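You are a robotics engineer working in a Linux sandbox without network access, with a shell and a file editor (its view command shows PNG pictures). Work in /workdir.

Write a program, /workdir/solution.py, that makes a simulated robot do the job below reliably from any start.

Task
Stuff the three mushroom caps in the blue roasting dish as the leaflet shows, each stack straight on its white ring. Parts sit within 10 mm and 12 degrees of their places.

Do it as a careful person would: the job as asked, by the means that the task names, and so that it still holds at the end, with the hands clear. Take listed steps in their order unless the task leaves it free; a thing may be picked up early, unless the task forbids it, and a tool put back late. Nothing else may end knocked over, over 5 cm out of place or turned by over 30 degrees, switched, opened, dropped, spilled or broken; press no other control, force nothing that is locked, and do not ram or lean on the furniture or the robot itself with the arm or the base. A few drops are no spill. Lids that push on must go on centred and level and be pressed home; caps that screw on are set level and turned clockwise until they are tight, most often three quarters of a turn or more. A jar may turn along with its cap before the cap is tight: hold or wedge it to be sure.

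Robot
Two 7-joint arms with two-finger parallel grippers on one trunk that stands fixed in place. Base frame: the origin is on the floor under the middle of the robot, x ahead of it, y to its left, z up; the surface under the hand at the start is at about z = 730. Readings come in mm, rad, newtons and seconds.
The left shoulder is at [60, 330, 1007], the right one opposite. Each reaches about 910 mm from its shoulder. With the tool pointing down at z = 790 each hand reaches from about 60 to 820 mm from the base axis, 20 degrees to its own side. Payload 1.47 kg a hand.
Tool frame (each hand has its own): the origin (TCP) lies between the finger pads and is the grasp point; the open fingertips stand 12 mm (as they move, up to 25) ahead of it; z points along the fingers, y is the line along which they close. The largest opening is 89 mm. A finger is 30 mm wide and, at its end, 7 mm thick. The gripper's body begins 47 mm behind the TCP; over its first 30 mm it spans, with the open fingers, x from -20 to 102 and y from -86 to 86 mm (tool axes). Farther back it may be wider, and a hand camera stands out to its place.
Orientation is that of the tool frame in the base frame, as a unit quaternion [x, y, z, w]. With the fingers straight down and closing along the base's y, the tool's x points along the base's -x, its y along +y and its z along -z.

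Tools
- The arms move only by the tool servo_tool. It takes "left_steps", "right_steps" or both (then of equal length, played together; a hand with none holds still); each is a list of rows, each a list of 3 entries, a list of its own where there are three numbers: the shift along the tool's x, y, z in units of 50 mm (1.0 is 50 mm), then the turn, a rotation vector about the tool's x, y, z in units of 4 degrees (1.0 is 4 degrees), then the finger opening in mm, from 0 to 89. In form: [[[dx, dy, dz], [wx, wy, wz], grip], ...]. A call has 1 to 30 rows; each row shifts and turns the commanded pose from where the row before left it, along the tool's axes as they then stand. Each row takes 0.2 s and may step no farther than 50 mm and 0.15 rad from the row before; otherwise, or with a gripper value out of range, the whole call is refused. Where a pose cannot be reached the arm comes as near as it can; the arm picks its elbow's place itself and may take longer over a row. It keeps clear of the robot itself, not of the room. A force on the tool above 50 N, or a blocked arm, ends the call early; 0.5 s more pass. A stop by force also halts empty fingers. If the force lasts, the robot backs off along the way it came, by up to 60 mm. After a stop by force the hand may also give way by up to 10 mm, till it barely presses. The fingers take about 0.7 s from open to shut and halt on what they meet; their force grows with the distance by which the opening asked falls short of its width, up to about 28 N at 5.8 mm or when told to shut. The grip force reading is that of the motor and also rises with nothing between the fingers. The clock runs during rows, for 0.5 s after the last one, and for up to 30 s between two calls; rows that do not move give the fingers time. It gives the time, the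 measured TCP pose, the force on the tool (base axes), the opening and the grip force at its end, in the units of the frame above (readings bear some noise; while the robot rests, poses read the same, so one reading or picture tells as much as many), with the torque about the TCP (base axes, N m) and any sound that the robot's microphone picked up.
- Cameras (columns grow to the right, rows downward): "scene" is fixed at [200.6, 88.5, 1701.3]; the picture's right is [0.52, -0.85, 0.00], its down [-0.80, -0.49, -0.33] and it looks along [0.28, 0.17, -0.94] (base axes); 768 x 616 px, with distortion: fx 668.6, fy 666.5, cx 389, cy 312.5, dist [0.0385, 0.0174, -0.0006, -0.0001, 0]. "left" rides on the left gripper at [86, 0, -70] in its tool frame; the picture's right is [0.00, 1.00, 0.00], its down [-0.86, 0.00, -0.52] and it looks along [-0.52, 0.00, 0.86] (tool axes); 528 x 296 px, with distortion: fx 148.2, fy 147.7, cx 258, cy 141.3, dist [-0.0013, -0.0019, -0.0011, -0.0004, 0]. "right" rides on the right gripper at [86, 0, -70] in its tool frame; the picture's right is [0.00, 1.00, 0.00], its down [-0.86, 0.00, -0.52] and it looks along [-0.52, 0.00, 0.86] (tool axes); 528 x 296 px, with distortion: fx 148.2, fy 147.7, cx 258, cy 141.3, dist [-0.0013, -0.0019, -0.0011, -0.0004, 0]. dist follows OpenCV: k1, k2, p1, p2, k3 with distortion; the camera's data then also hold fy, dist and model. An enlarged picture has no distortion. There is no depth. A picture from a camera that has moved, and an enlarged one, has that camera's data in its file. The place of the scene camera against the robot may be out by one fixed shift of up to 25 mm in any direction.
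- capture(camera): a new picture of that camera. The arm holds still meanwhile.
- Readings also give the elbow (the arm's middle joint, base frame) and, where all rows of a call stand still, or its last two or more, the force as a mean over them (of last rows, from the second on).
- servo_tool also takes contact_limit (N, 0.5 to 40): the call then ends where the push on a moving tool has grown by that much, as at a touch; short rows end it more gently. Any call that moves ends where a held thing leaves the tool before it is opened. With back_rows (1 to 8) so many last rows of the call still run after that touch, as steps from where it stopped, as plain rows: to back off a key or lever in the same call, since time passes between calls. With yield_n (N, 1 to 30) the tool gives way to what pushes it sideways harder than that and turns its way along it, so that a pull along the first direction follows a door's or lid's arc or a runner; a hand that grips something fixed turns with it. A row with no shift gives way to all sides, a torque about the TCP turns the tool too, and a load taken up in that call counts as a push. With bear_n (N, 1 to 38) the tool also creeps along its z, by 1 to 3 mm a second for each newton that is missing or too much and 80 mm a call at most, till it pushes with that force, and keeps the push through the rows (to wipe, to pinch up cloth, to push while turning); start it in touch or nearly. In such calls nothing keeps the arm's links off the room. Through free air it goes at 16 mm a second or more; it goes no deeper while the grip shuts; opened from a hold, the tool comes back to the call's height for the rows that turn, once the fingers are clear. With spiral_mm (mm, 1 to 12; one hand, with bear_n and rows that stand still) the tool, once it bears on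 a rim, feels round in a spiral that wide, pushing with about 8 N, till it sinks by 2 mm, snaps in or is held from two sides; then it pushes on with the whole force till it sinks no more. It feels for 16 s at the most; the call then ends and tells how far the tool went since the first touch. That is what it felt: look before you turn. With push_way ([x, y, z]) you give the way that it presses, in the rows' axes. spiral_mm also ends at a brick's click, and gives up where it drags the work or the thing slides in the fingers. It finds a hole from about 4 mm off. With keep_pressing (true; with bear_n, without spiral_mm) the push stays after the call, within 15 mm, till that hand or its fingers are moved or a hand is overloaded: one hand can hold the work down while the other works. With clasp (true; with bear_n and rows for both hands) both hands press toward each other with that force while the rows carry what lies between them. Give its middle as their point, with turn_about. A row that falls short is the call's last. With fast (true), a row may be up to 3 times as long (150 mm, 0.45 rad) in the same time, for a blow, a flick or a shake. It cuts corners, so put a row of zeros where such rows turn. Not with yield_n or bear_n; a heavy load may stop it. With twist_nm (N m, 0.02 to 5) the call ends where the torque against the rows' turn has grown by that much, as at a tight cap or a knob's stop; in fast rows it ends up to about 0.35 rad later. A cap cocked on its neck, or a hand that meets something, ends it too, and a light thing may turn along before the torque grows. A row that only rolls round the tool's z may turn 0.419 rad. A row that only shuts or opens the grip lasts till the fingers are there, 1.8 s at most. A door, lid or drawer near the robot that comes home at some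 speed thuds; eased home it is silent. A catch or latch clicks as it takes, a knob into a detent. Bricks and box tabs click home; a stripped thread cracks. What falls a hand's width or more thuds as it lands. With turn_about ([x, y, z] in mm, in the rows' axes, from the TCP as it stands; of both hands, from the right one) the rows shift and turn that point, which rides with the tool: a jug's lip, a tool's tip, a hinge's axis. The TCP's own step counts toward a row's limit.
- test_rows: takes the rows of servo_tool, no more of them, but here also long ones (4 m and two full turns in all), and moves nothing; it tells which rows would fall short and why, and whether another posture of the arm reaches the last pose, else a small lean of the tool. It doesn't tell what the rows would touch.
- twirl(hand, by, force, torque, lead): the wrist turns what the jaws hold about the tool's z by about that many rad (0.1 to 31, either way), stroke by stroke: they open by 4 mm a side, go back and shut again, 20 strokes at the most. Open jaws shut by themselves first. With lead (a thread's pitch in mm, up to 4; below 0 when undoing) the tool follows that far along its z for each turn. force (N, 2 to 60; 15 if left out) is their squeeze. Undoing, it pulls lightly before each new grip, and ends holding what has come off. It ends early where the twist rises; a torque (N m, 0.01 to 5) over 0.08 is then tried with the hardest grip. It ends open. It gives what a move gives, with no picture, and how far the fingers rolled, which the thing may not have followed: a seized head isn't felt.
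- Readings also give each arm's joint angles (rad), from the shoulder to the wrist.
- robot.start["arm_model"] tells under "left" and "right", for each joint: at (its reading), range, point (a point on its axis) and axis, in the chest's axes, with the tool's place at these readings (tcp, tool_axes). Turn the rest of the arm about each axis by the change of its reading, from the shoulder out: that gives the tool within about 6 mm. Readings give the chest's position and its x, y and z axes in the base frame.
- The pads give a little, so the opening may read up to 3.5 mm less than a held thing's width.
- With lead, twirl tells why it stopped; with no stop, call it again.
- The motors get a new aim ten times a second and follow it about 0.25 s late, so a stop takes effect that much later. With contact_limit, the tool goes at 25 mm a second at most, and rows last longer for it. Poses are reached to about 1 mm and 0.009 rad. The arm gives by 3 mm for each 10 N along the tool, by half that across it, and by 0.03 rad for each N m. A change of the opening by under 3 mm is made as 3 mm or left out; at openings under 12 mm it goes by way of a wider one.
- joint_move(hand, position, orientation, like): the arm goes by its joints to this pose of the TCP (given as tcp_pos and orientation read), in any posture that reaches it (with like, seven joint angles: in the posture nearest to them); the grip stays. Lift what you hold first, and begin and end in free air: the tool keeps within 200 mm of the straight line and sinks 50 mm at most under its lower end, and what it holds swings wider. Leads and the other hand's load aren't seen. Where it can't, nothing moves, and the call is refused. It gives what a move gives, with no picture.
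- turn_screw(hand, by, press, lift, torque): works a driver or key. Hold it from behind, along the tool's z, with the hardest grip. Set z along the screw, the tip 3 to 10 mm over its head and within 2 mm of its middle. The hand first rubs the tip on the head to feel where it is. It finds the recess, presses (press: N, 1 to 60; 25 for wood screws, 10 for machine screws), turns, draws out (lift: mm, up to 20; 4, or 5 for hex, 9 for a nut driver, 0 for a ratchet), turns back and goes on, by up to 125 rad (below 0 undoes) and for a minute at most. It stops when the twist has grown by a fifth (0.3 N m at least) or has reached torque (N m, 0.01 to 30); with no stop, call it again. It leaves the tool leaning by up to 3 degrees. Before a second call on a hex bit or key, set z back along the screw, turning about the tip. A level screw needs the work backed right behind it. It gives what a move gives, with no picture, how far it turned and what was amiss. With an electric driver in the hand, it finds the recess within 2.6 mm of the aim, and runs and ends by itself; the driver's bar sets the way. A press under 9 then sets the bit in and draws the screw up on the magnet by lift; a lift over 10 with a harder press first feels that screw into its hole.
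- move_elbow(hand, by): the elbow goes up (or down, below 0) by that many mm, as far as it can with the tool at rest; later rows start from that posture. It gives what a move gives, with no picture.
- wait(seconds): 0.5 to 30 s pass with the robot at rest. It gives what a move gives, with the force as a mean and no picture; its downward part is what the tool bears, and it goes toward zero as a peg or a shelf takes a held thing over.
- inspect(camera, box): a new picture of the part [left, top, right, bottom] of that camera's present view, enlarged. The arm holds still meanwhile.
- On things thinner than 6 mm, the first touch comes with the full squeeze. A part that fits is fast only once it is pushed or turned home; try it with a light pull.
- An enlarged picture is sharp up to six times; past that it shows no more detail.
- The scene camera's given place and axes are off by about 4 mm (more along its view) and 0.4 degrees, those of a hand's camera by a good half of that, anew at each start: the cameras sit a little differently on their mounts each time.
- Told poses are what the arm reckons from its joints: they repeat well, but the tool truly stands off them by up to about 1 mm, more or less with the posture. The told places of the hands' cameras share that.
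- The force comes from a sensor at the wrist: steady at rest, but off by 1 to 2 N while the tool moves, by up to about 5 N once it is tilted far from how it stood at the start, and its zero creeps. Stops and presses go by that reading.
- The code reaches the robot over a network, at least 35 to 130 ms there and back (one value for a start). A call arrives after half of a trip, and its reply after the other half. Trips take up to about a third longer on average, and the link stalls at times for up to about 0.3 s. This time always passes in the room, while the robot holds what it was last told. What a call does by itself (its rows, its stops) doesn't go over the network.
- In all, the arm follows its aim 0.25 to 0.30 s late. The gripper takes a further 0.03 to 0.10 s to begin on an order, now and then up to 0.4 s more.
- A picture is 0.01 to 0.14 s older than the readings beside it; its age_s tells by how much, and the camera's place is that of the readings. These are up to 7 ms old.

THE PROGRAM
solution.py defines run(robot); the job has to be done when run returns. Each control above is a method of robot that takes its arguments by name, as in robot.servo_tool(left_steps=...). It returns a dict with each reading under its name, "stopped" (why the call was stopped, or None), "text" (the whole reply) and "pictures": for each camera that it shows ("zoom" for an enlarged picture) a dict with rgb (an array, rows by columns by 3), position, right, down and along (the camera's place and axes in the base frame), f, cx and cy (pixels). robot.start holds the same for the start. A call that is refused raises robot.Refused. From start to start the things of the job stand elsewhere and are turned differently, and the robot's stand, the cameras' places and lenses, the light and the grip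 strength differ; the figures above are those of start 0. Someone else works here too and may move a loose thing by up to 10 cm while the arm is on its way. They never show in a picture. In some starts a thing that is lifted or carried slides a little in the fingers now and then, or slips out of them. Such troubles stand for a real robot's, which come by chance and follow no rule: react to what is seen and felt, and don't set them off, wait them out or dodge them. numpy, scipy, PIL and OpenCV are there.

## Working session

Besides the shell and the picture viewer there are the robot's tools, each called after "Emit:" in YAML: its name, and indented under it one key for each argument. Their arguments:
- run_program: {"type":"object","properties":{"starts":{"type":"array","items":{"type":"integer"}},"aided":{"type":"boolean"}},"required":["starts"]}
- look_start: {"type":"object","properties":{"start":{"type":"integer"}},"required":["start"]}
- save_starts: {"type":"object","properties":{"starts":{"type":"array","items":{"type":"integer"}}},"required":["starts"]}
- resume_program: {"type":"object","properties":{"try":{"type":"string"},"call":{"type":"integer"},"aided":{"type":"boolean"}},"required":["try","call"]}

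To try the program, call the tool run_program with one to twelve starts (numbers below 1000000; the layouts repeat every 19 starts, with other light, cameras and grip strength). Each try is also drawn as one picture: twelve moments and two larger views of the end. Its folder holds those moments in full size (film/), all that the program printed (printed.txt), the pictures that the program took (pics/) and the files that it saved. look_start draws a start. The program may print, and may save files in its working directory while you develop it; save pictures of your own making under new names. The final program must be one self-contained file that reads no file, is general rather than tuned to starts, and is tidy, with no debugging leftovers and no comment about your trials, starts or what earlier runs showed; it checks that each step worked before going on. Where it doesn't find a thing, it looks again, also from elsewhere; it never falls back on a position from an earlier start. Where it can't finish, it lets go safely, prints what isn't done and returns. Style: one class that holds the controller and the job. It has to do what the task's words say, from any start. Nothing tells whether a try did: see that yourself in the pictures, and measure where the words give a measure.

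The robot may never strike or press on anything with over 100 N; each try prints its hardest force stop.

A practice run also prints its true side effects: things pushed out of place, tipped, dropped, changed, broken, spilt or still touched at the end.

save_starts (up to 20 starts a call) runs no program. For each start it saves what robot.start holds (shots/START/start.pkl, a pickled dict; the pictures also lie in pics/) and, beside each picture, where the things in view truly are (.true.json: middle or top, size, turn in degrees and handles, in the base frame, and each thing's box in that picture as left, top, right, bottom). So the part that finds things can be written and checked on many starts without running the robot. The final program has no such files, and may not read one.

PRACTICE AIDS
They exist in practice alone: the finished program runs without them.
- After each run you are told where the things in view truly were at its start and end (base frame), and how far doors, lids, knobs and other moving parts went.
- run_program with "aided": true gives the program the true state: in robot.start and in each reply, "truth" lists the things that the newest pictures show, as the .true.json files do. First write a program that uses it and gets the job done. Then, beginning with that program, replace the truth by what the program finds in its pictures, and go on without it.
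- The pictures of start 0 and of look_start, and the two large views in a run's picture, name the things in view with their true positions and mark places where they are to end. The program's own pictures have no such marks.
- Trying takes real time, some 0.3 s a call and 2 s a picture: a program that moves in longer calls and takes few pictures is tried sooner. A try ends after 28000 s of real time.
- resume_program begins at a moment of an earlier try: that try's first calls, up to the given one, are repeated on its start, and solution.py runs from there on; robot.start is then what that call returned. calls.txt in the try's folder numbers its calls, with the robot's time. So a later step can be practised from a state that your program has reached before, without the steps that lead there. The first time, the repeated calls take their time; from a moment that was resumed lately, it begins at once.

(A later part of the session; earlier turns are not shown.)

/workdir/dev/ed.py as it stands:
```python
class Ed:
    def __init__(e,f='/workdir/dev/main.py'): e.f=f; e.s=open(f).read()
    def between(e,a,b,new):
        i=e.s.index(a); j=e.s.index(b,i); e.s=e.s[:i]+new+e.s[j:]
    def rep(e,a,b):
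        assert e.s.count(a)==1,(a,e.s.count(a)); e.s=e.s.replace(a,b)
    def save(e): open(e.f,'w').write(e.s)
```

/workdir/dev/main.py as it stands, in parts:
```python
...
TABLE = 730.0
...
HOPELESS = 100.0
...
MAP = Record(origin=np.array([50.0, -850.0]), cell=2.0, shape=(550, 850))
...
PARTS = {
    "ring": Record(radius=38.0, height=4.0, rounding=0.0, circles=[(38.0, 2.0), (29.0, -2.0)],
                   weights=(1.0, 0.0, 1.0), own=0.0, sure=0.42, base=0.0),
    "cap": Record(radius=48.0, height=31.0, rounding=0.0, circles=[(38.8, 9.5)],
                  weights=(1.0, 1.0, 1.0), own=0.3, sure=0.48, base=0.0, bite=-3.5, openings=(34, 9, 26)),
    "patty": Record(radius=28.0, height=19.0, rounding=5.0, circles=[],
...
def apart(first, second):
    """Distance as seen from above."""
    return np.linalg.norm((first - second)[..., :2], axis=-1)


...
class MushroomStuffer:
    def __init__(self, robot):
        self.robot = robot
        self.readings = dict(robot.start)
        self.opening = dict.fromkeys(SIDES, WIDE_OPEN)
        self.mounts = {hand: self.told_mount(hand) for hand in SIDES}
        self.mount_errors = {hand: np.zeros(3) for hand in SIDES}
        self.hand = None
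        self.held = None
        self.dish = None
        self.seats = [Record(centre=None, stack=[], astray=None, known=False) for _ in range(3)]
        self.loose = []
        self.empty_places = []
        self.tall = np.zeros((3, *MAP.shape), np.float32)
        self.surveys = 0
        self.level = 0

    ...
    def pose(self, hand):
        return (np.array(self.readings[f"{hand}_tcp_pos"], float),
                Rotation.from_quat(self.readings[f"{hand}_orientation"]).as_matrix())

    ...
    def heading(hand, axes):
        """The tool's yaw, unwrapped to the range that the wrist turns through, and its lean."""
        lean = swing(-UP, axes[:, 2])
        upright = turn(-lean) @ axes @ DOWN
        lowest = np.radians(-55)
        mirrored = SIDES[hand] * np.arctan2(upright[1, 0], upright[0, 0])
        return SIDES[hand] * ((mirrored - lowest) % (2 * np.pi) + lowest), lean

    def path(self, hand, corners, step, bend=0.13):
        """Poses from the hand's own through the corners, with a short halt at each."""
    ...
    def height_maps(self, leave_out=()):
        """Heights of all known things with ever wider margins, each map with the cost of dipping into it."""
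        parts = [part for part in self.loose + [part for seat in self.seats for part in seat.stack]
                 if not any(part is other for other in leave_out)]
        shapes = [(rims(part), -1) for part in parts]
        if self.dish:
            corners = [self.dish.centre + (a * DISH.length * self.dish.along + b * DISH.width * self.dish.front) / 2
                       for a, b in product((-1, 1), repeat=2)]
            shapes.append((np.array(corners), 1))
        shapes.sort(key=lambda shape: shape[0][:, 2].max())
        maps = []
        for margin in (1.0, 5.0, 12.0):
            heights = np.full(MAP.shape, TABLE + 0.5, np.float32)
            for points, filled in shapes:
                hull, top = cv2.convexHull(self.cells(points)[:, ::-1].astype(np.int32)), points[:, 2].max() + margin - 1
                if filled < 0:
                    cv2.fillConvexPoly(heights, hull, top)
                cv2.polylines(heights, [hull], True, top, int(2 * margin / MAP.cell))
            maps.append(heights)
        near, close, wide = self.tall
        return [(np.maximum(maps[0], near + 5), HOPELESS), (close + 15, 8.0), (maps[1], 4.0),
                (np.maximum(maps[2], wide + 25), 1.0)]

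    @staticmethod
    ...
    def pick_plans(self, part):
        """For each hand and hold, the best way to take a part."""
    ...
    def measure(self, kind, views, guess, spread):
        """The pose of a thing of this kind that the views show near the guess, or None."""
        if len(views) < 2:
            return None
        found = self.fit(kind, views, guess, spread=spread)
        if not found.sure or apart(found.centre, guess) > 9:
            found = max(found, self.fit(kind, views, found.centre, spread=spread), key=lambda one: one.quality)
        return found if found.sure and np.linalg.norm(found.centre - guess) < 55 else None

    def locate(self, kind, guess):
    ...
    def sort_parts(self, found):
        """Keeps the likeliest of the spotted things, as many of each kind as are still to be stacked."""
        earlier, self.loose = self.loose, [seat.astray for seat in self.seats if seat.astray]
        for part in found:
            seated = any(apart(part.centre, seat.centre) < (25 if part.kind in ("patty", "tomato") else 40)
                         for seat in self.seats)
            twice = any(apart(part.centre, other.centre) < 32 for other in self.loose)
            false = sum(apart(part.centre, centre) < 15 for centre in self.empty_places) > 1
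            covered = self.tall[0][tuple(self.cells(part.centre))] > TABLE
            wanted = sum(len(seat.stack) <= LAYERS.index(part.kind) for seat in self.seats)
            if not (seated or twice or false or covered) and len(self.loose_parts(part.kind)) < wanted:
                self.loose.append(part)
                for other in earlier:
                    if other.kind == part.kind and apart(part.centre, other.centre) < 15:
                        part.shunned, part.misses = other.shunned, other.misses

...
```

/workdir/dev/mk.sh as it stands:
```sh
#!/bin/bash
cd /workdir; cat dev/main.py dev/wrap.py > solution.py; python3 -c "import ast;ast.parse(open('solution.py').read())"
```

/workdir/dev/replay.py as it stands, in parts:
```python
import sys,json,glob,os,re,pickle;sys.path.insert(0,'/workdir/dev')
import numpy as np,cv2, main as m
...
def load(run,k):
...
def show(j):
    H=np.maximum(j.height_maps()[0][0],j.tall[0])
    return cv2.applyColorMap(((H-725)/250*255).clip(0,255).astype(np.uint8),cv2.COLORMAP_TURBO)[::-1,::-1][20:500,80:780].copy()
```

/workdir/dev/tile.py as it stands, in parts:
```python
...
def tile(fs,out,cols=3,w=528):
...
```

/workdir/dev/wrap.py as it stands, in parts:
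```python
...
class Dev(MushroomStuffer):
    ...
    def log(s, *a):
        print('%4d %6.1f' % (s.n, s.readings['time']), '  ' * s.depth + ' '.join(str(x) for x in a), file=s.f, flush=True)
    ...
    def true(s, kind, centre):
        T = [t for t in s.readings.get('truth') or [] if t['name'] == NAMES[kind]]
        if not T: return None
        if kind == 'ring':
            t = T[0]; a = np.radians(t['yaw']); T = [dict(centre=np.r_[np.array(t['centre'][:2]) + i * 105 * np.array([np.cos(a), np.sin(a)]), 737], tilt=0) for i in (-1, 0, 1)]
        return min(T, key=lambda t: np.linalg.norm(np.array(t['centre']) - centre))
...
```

View /tmp/a.png

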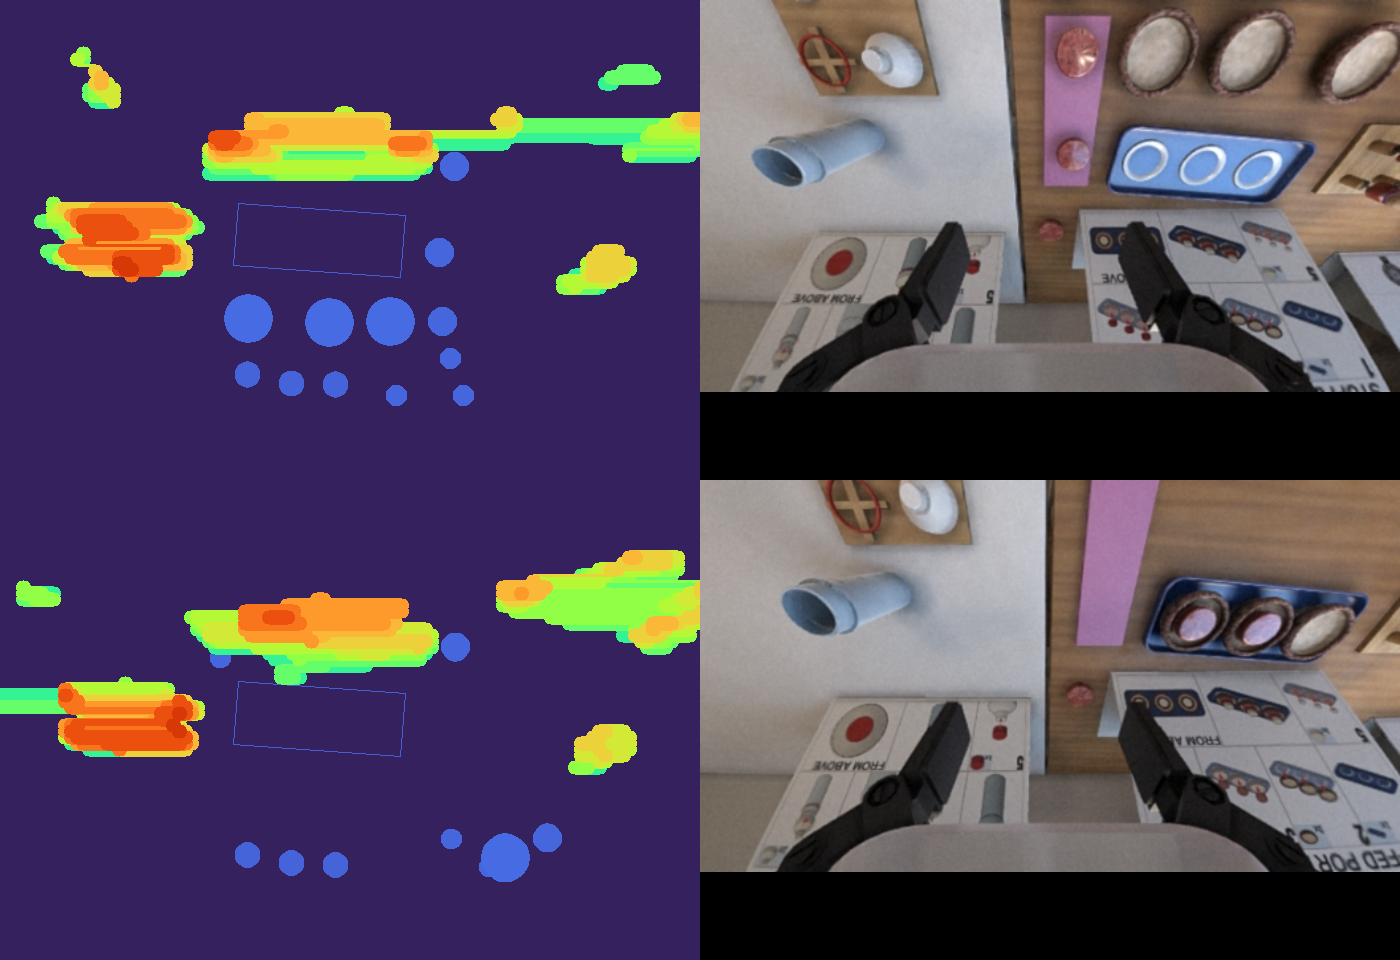

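```bash
cd /workdir; cat > dev/qs.py <<'EOF'
import sys,glob,re,numpy as np,collections
D=collections.defaultdict(list)
for pat in sys.argv[1:]:
  for f in sorted(glob.glob(f'/workdir/runs/{pat}/log.txt')):
    for l in open(f):
        g=re.search(r'^ *(\d+).*fit (\w+) (\w+) (\d) q ([\d.]+) \[(.*?)\] tilt (\d+) from guess \[(.*?)\] err \[(.*?)\]',l)
        if not g: continue
        e=np.array(g[9].split(),float); fg=np.array(g[8].split(),float)
        D[g[2],g[3]].append((float(g[5]),np.linalg.norm(e),f.split('/')[-2],int(g[1]),fg))
for k,v in sorted(D.items()):
    t=sorted(x[0] for x in v if x[1]<8); F=sorted((x for x in v if x[1]>=8 and not (k==('read_seat','cap') and x[4][2]<-15)),key=lambda x:-x[0])
    print(k,len(t),'true',t[:5],'med',np.median(t) if t else '','| false',len(F),[(x[0],round(x[1]),x[2][4:],x[3],x[4].round().tolist()) for x in F[:3]])
EOF
python3 dev/qs.py '020_*' '018_*'
python3 - <<'EOF'
import json,numpy as np,glob
for s in range(19):
    f=glob.glob(f'/workdir/shots/{s}/pics/*scene.true.json')[0]; T=json.load(open(f)); T=T if isinstance(T,list) else T.get('things',T)
    d=[t for t in T if 'dish' in t['name'] and 'roast' in t['name']][0]; D=np.array(d['centre'])
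    P=np.array([t['centre'] for t in T if t['name'] in('mushroom cap','lamb patty','tomato slice','goat cheese round')])
    print(s,D[:2].round(),len(P),(P-D).min(0)[:2].round(),(P-D).max(0)[:2].round(),'abs x',P[:,0].min().round(),P[:,0].max().round())
EOF
```

```text
('check_hold', 'cap') 72 true [0.52, 0.55, 0.57, 0.57, 0.57] med 0.635 | false 16 [(0.76, 11, 'start0', 125, [-6.0, 2.0, -8.0]), (0.7, 9, 'start121', 129, [-4.0, 3.0, -6.0]), (0.69, 9, 'start127', 90, [-1.0, 6.0, -8.0])]
('check_hold', 'cheese') 85 true [0.47, 0.48, 0.49, 0.52, 0.57] med 0.81 | false 8 [(0.66, 15, 'start116', 685, [0.0, 13.0, -8.0]), (0.61, 16, 'start122', 540, [-2.0, 14.0, -9.0]), (0.59, 16, 'start122', 595, [0.0, 15.0, -9.0])]
('check_hold', 'patty') 85 true [0.59, 0.63, 0.65, 0.65, 0.68] med 0.73 | false 7 [(0.4, 41, 'start5', 238, [7.0, 5.0, -2.0]), (0.3, 39, 'start125', 318, [-0.0, 0.0, -3.0]), (0.28, 41, 'start117', 252, [-3.0, 9.0, -5.0])]
('check_hold', 'tomato') 72 true [0.96, 0.98, 0.98, 1.05, 1.1] med 1.1150000000000002 | false 13 [(1.14, 9, 'start117', 548, [-5.0, 1.0, -6.0]), (1.13, 9, 'start0', 540, [-7.0, -0.0, -7.0]), (1.13, 9, 'start0', 583, [-6.0, 0.0, -7.0])]
('locate', 'cap') 54 true [0.47, 0.63, 0.64, 0.64, 0.65] med 0.7 | false 7 [(0.4, 22, 'start122', 169, [8.0, 58.0, 13.0]), (0.3, 84, 'start0', 240, [-4.0, -23.0, 10.0]), (0.26, 72, 'start128', 77, [-11.0, 21.0, 13.0])]
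('locate', 'cheese') 49 true [0.54, 0.59, 0.65, 0.67, 0.68] med 0.81 | false 2 [(0.35, 72, 'start127', 601, [-5.0, 4.0, -33.0]), (0.34, 72, 'start127', 601, [-0.0, 0.0, -2.0])]
('locate', 'patty') 60 true [0.53, 0.54, 0.54, 0.55, 0.56] med 0.64 | false 2 [(0.19, 16, 'start116', 292, [-13.0, 26.0, -14.0]), (0.03, 47, 'start116', 292, [78.0, -3.0, 14.0])]
('locate', 'tomato') 44 true [0.96, 1.0, 1.0, 1.01, 1.01] med 1.06 | false 0 []
('pick', 'cap') 46 true [0.61, 0.63, 0.65, 0.65, 0.66] med 0.72 | false 2 [(0.22, 72, 'start122', 116, [-12.0, 4.0, 0.0]), (0.15, 67, 'start118', 73, [-19.0, -5.0, 0.0])]
('pick', 'cheese') 48 true [0.5, 0.5, 0.57, 0.65, 0.69] med 0.77 | false 0 []
('pick', 'patty') 49 true [0.51, 0.53, 0.53, 0.54, 0.54] med 0.61 | false 1 [(0.1, 65, 'start116', 282, [14.0, -3.0, 0.0])]
('pick', 'tomato') 43 true [1.02, 1.03, 1.05, 1.05, 1.06] med 1.09 | false 0 []
('read_seat', 'cap') 46 true [0.64, 0.65, 0.65, 0.66, 0.67] med 0.705 | false 5 [(0.83, 166, 'start125', 59, [-2.0, 1.0, -6.0]), (0.82, 142, 'start125', 68, [-0.0, -0.0, -1.0]), (0.81, 195, 'start128', 68, [0.0, 1.0, -1.0])]
('read_seat', 'cheese') 92 true [0.78, 0.79, 0.79, 0.8, 0.8] med 0.925 | false 2 [(0.46, 102, 'start10', 842, [5.0, 2.0, 7.0]), (0.46, 102, 'start10', 842, [0.0, 0.0, 0.0])]
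('read_seat', 'patty') 44 true [0.58, 0.58, 0.6, 0.61, 0.61] med 0.64 | false 4 [(0.33, 205, 'start128', 379, [0.0, 1.0, 7.0]), (0.32, 100, 'start128', 370, [4.0, 5.0, 16.0]), (0.31, 204, 'start128', 379, [20.0, -10.0, 17.0])]
('read_seat', 'ring') 46 true [0.58, 0.59, 0.59, 0.61, 0.62] med 0.655 | false 0 []
('read_seat', 'tomato') 43 true [0.81, 0.82, 0.82, 0.82, 0.83] med 0.88 | false 0 []
('seat_shift', 'cap') 42 true [0.53, 0.53, 0.57, 0.61, 0.61] med 0.75 | false 0 []
('seat_shift', 'patty') 42 true [0.47, 0.57, 0.57, 0.57, 0.58] med 0.635 | false 0 []
('seat_shift', 'ring') 42 true [0.46, 0.49, 0.5, 0.51, 0.51] med 0.59 | false 0 []
('seat_shift', 'tomato') 45 true [0.54, 0.57, 0.6, 0.62, 0.64] med 0.79 | false 0 []
0 [638. 213.] 12 [-314. -313.] [  6. 254.] abs x 324.0 644.0
1 [695. 112.] 12 [-331. -300.] [ 13. 256.] abs x 364.0 708.0
2 [579.  31.] 12 [-292. -330.] [126. 177.] abs x 287.0 705.0
3 [581. 154.] 12 [-311. -312.] [ 21. 158.] abs x 270.0 602.0
4 [691. 136.] 12 [-303. -285.] [ 74. 246.] abs x 388.0 765.0
5 [533.  56.] 12 [-309. -283.] [ 26. 147.] abs x 224.0 559.0
6 [729. 204.] 12 [-291. -302.] [ 53. 273.] abs x 438.0 782.0
7 [651. 135.] 12 [-325. -283.] [ 16. 228.] abs x 326.0 667.0
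8 [691. 110.] 12 [-309. -323.] [ 47. 304.] abs x 382.0 738.0
9 [726.  97.] 12 [-305. -341.] [15. 90.] abs x 421.0 741.0
10 [664.  72.] 12 [-285. -314.] [168. 164.] abs x 379.0 832.0
11 [686.  57.] 12 [-305. -323.] [140. 240.] abs x 381.0 826.0
12 [575. 124.] 12 [-298. -328.] [32. 99.] abs x 277.0 607.0
13 [634.  51.] 12 [-316. -291.] [152. 144.] abs x 318.0 786.0
14 [694.  62.] 12 [-308. -315.] [ 96. 209.] abs x 386.0 790.0
15 [623.  77.] 12 [-305. -328.] [ 28. 103.] abs x 318.0 651.0
16 [583.  59.] 12 [-290. -286.] [ 41. 213.] abs x 293.0 624.0
17 [523. 178.] 12 [-301. -305.] [ 56. 231.] abs x 222.0 579.0
18 [700. 120.] 12 [-321. -315.] [-26. 237.] abs x 379.0 674.0
```

```bash
cd /workdir; cat > /tmp/e.py <<'EOF'
import sys;sys.path.insert(0,'/workdir/dev')
from ed import Ed
e=Ed()
e.rep("""        self.tall = [cv2.morphologyEx(cv2.dilate(tall, cv2.getStructuringElement(cv2.MORPH_ELLIPSE, (size, size))),
                                      cv2.MORPH_CLOSE, np.ones((1, 75))) for size in (15, 31, 51)]
""","""        grown = [cv2.dilate(tall, cv2.getStructuringElement(cv2.MORPH_ELLIPSE, (size, size))) for size in (15, 31, 51)]
        self.tall = [cv2.morphologyEx(heights, cv2.MORPH_CLOSE, np.ones((1, gap)))
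                     for heights, gap in zip(grown, (31, 51, 75))]
""")
e.rep("[(0, 0, 0), (40, -60, 0), (-30, 70, 0)]","[(0, 0, 0), (-25, -60, 0), (-10, 70, 0)]")
e.save()
EOF
cp dev/main.py dev/main_020.py; python3 /tmp/e.py
cat > /tmp/a.py <<'EOF'
import sys;sys.path.insert(0,'/workdir/dev')
from replay import *; from tile import tile
ims=[]
for run in sorted(glob.glob('/workdir/runs/020_*')+glob.glob('/workdir/runs/018_*')):
    run=os.path.basename(run); s=int(run.split('start')[1])
    j,v,c,F=load(run,0); im=show(j); cv2.putText(im,run[4:]+' L%d'%(s%19),(5,25),0,.8,(255,255,255),2); ims.append(im)
    T=json.load(open(glob.glob(f'/workdir/shots/{s%19}/pics/*scene.true.json')[0])); T=T if isinstance(T,list) else T['things']
    out=[]
    for p in j.loose:
        t=min(T,key=lambda t:m.apart(np.array(t['centre']),p.centre))
        if m.apart(np.array(t['centre']),p.centre)<25: p.centre=np.array(t['centre'],float)
        else: out.append('FAR')
    for p in j.loose:
        C=sorted(q.cost for q in j.pick_plans(p))
        if C[0]>5: out.append((p.kind,p.centre[:2].round().tolist(),round(C[0],1),int(sum(c<100 for c in C))))
    print(run,s%19,out,flush=True)
tile(ims,'/tmp/a.png',4,450)
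EOF
python3 /tmp/a.py
```

```text
018_start0 0 []
018_start1 1 []
018_start10 10 [('patty', [832.0, -154.0], np.float64(6.5), 3)]
018_start5 5 []
020_start116 2 []
020_start117 3 []
020_start118 4 []
020_start120 6 []
020_start121 7 []
020_start122 8 []
020_start125 11 [('patty', [826.0, -171.0], np.float64(6.3), 4)]
020_start127 13 [('patty', [786.0, -218.0], np.float64(15.7), 1)]
020_start128 14 [('patty', [790.0, -184.0], np.float64(6.3), 5)]
020_start131 17 []
```

View /tmp/a.png

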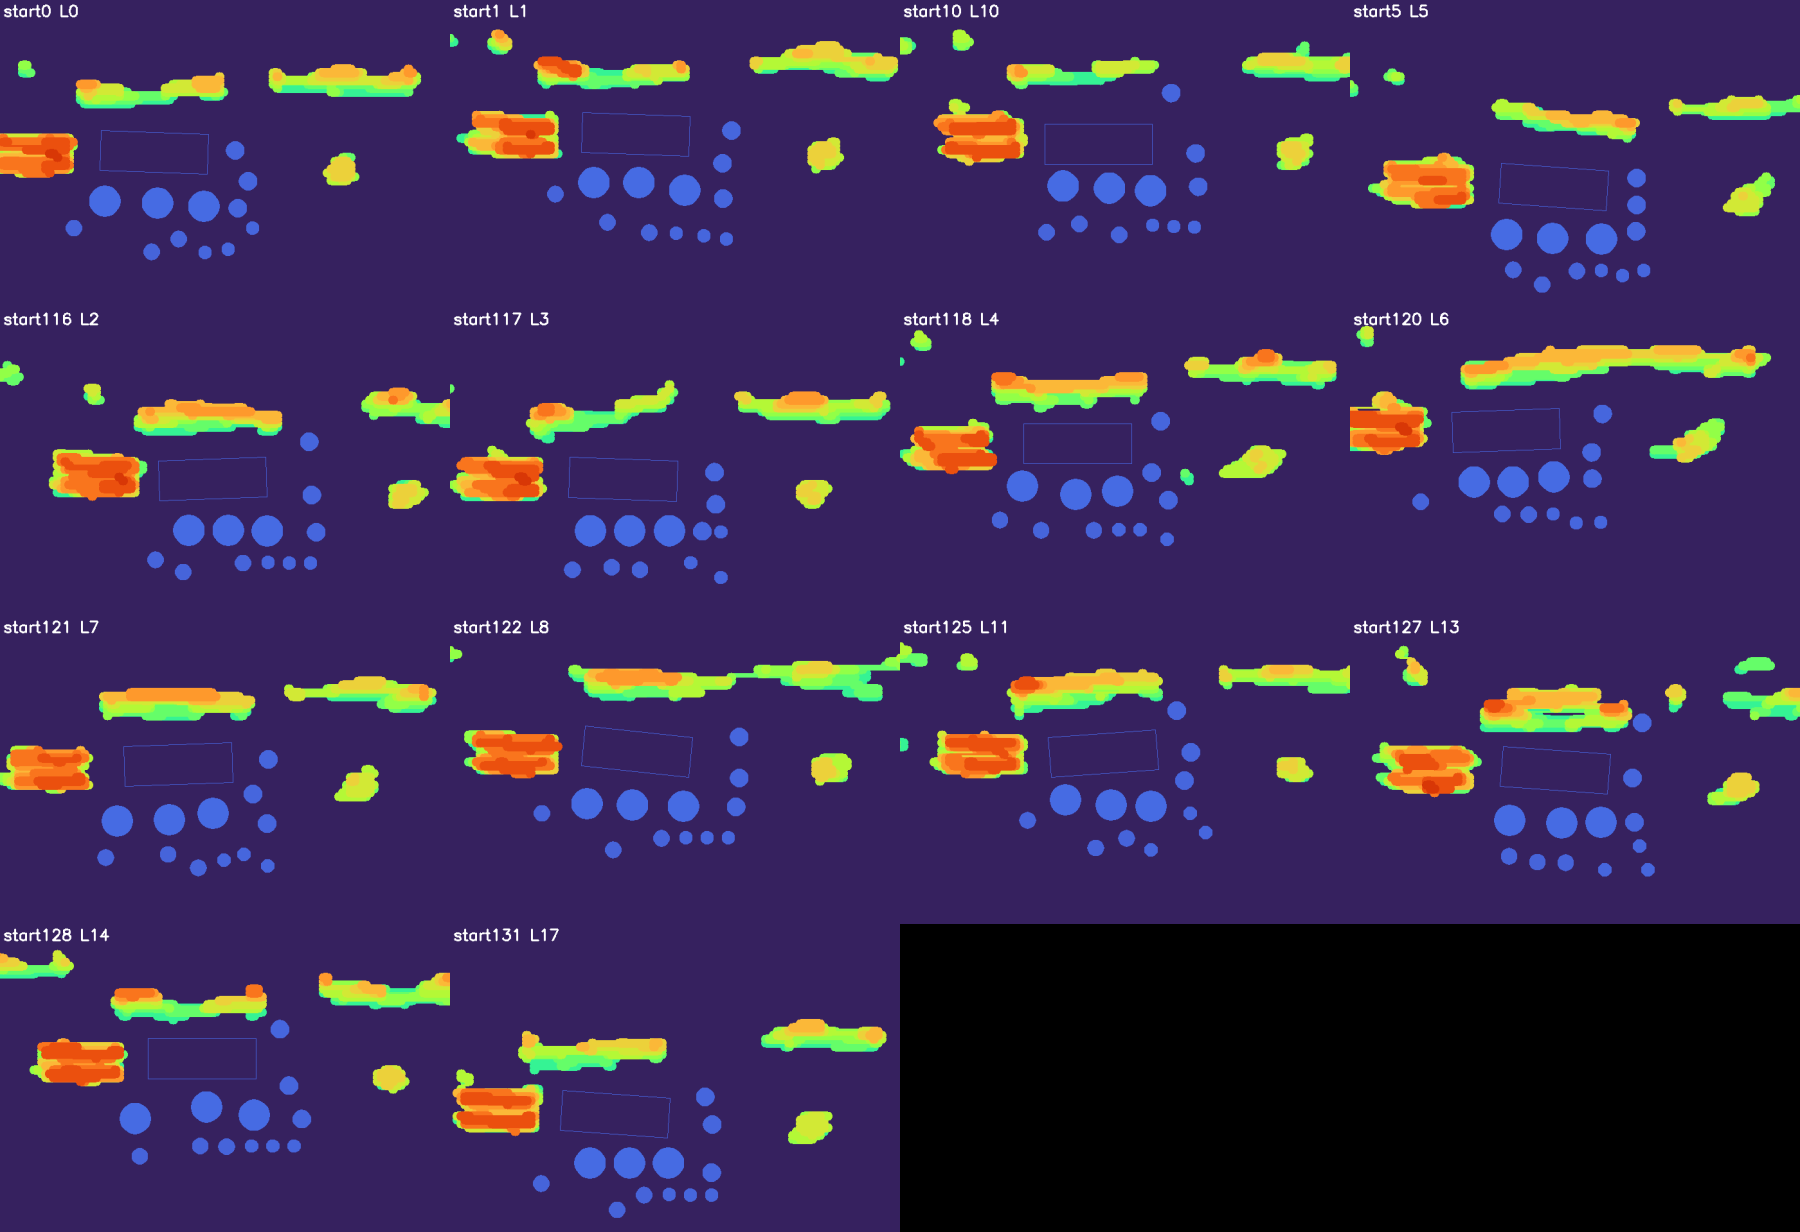

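```bash
cd /workdir; cat > /tmp/e.py <<'EOF'
import sys;sys.path.insert(0,'/workdir/dev')
from ed import Ed
e=Ed()
e.rep("""        grown = [cv2.dilate(tall, cv2.getStructuringElement(cv2.MORPH_ELLIPSE, (size, size))) for size in (15, 31, 51)]
        self.tall = [cv2.morphologyEx(heights, cv2.MORPH_CLOSE, np.ones((1, gap)))
                     for heights, gap in zip(grown, (31, 51, 75))]
""","""        for index, (margin, gap) in enumerate(((7, 31), (15, 31), (31, 51), (51, 75))):
            grown = cv2.dilate(tall, cv2.getStructuringElement(cv2.MORPH_ELLIPSE, (margin, margin)))
            self.tall[index] = cv2.morphologyEx(grown, cv2.MORPH_CLOSE, np.ones((1, gap)))
""")
e.rep("np.zeros((3, *MAP.shape), np.float32)","np.zeros((4, *MAP.shape), np.float32)")
e.rep("""        near, close, wide = self.tall
        return [(np.maximum(maps[0], near + 5), HOPELESS), (close + 15, 8.0), (maps[1], 4.0),
                (np.maximum(maps[2], wide + 25), 1.0)]
""","""        solid, near, close, wide = self.tall
        return [(np.maximum(maps[0], solid), HOPELESS), (near + 5, 30.0), (close + 15, 8.0), (maps[1], 4.0),
                (np.maximum(maps[2], wide + 25), 1.0)]
""")
e.rep("covered = self.tall[0][","covered = self.tall[1][")
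e.rep("""        return found if found.sure and np.linalg.norm(found.centre - guess) < 55 else None
""","""        sunk = found.centre[2] < TABLE + PARTS[kind].height / 2 - 7
        return found if found.sure and not sunk and np.linalg.norm(found.centre - guess) < 55 else None
""")
e.save()
EOF
python3 /tmp/e.py
cat > /tmp/a.py <<'EOF'
import sys;sys.path.insert(0,'/workdir/dev')
from replay import *; from tile import tile
for k in (0,1):
    j,v,c,F=load('020_start127',k)
    part=[p for p in j.loose if p.kind=='patty' and p.centre[0]>750][0]
    for d in ((0,0),(0,4),(4,4),(-4,4),(0,8)):
        part.centre=np.array([787.4+d[0],-218.2+d[1],738.5])
        print(d,[(round(float(p.cost),1),round(np.degrees(np.arcsin(p.hold.normal[0]))),round(np.degrees(j.heading(p.hand,p.pose[1])[0]))) for p in j.pick_plans(part) if p.hand=='right' and p.cost<100])
T=json.load(open(glob.glob(f'/workdir/shots/13/pics/*scene.true.json')[0])); T=T if isinstance(T,list) else T['things']
print([t for t in T if 'leaf' in t['name'] or 'card' in t['name']])
EOF
python3 /tmp/a.py; grep -h "fit locate" runs/020_*/log.txt runs/018_*/log.txt | python3 -c "
import sys,re,numpy as np,collections
D=collections.defaultdict(list)
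for l in sys.stdin:
    g=re.search(r'locate (\w+) \d q ([\d.]+) \[(.*?)\].*err \[(.*?)\]',l); c=np.array(g[3].split(),float); e=np.array(g[4].split(),float)
    if np.linalg.norm(e)<10: D[g[1]].append((c[2],e[2]))
for k,v in D.items(): v=np.array(v); print(k,v.min(0),v.max(0))
"
```

```text
(0, 0) [(15.8, -20, -290), (44.3, 30, -150), (45.6, 40, -110)]
(0, 4) [(15.9, -20, -290), (44.3, 30, -150), (45.6, 40, -110)]
(4, 4) [(16.1, -20, -290), (44.3, 30, -150), (45.6, 40, -120)]
(-4, 4) [(45.5, -10, -290), (15.6, -20, -290), (45.6, 40, -110)]
(0, 8) [(15.9, -20, -290), (45.6, 40, -120)]
(0, 0) [(15.8, -20, -290), (44.2, 30, -120), (15.6, 40, -110)]
(0, 4) [(15.9, -20, -290), (44.2, 30, -120), (15.6, 40, -110)]
(4, 4) [(46.1, -20, -290), (17.6, 40, -100)]
(-4, 4) [(15.5, -10, -290), (15.6, -20, -290), (15.6, 40, -110)]
(0, 8) [(16.2, -20, -280), (17.4, 40, -100)]
[]
cap [743.6  -1.4] [750.7   5.7]
patty [738.3  -1.3] [749.    2.1]
tomato [ 7.36e+02 -5.00e-01] [747.1   1.5]
cheese [738.1  -2.7] [788.6   1.4]
```

```bash
cd /workdir; bash dev/mk.sh; awk 'length>120{print FILENAME": "FNR": "length}' dev/main.py; python3 -m pyflakes dev/main.py 2>&1 | head; cat dev/summ.py
```

```text
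dev/main.py: 513: 121
dev/main.py: 561: 121
python3.13: No module named pyflakes
import sys,glob,re
for f in sorted(glob.glob(f'/workdir/runs/{sys.argv[1]}/log.txt')):
    print('==',f.split('/')[3]); L=open(f).read().split('\n'); sv=0; un=0
    for l in L:
        t=re.sub(r'\s+',' ',l)
        q=re.search(r' q ([-\d.]+)',t); q=float(q.group(1)) if q else None
        show=False
        if '> survey' in t: sv+=1; show=sv>1
        if 'unreachable' in t: un+=1; show=len(sys.argv)>2
        if re.search('TILTWRONG|STOP|SHORT|SOUND|Traceback|Error|< pick None|False|put_back None',t) and '> read_seat' not in t: show=True
        if 'changed by as much' in t and len(sys.argv)<=2: show=False
        if q is not None and q<.5: show=True
        if 'jaws' in t and re.search(r'force (0\.[0-3]|[2-9]\d\.)',t): show=True
        if show: print(t.replace('stopped in row','row').replace('; the commanded pose is now the measured one','')[:150])
    print('   surveys',sv,'unreachable',un,L[-2][:12])
```

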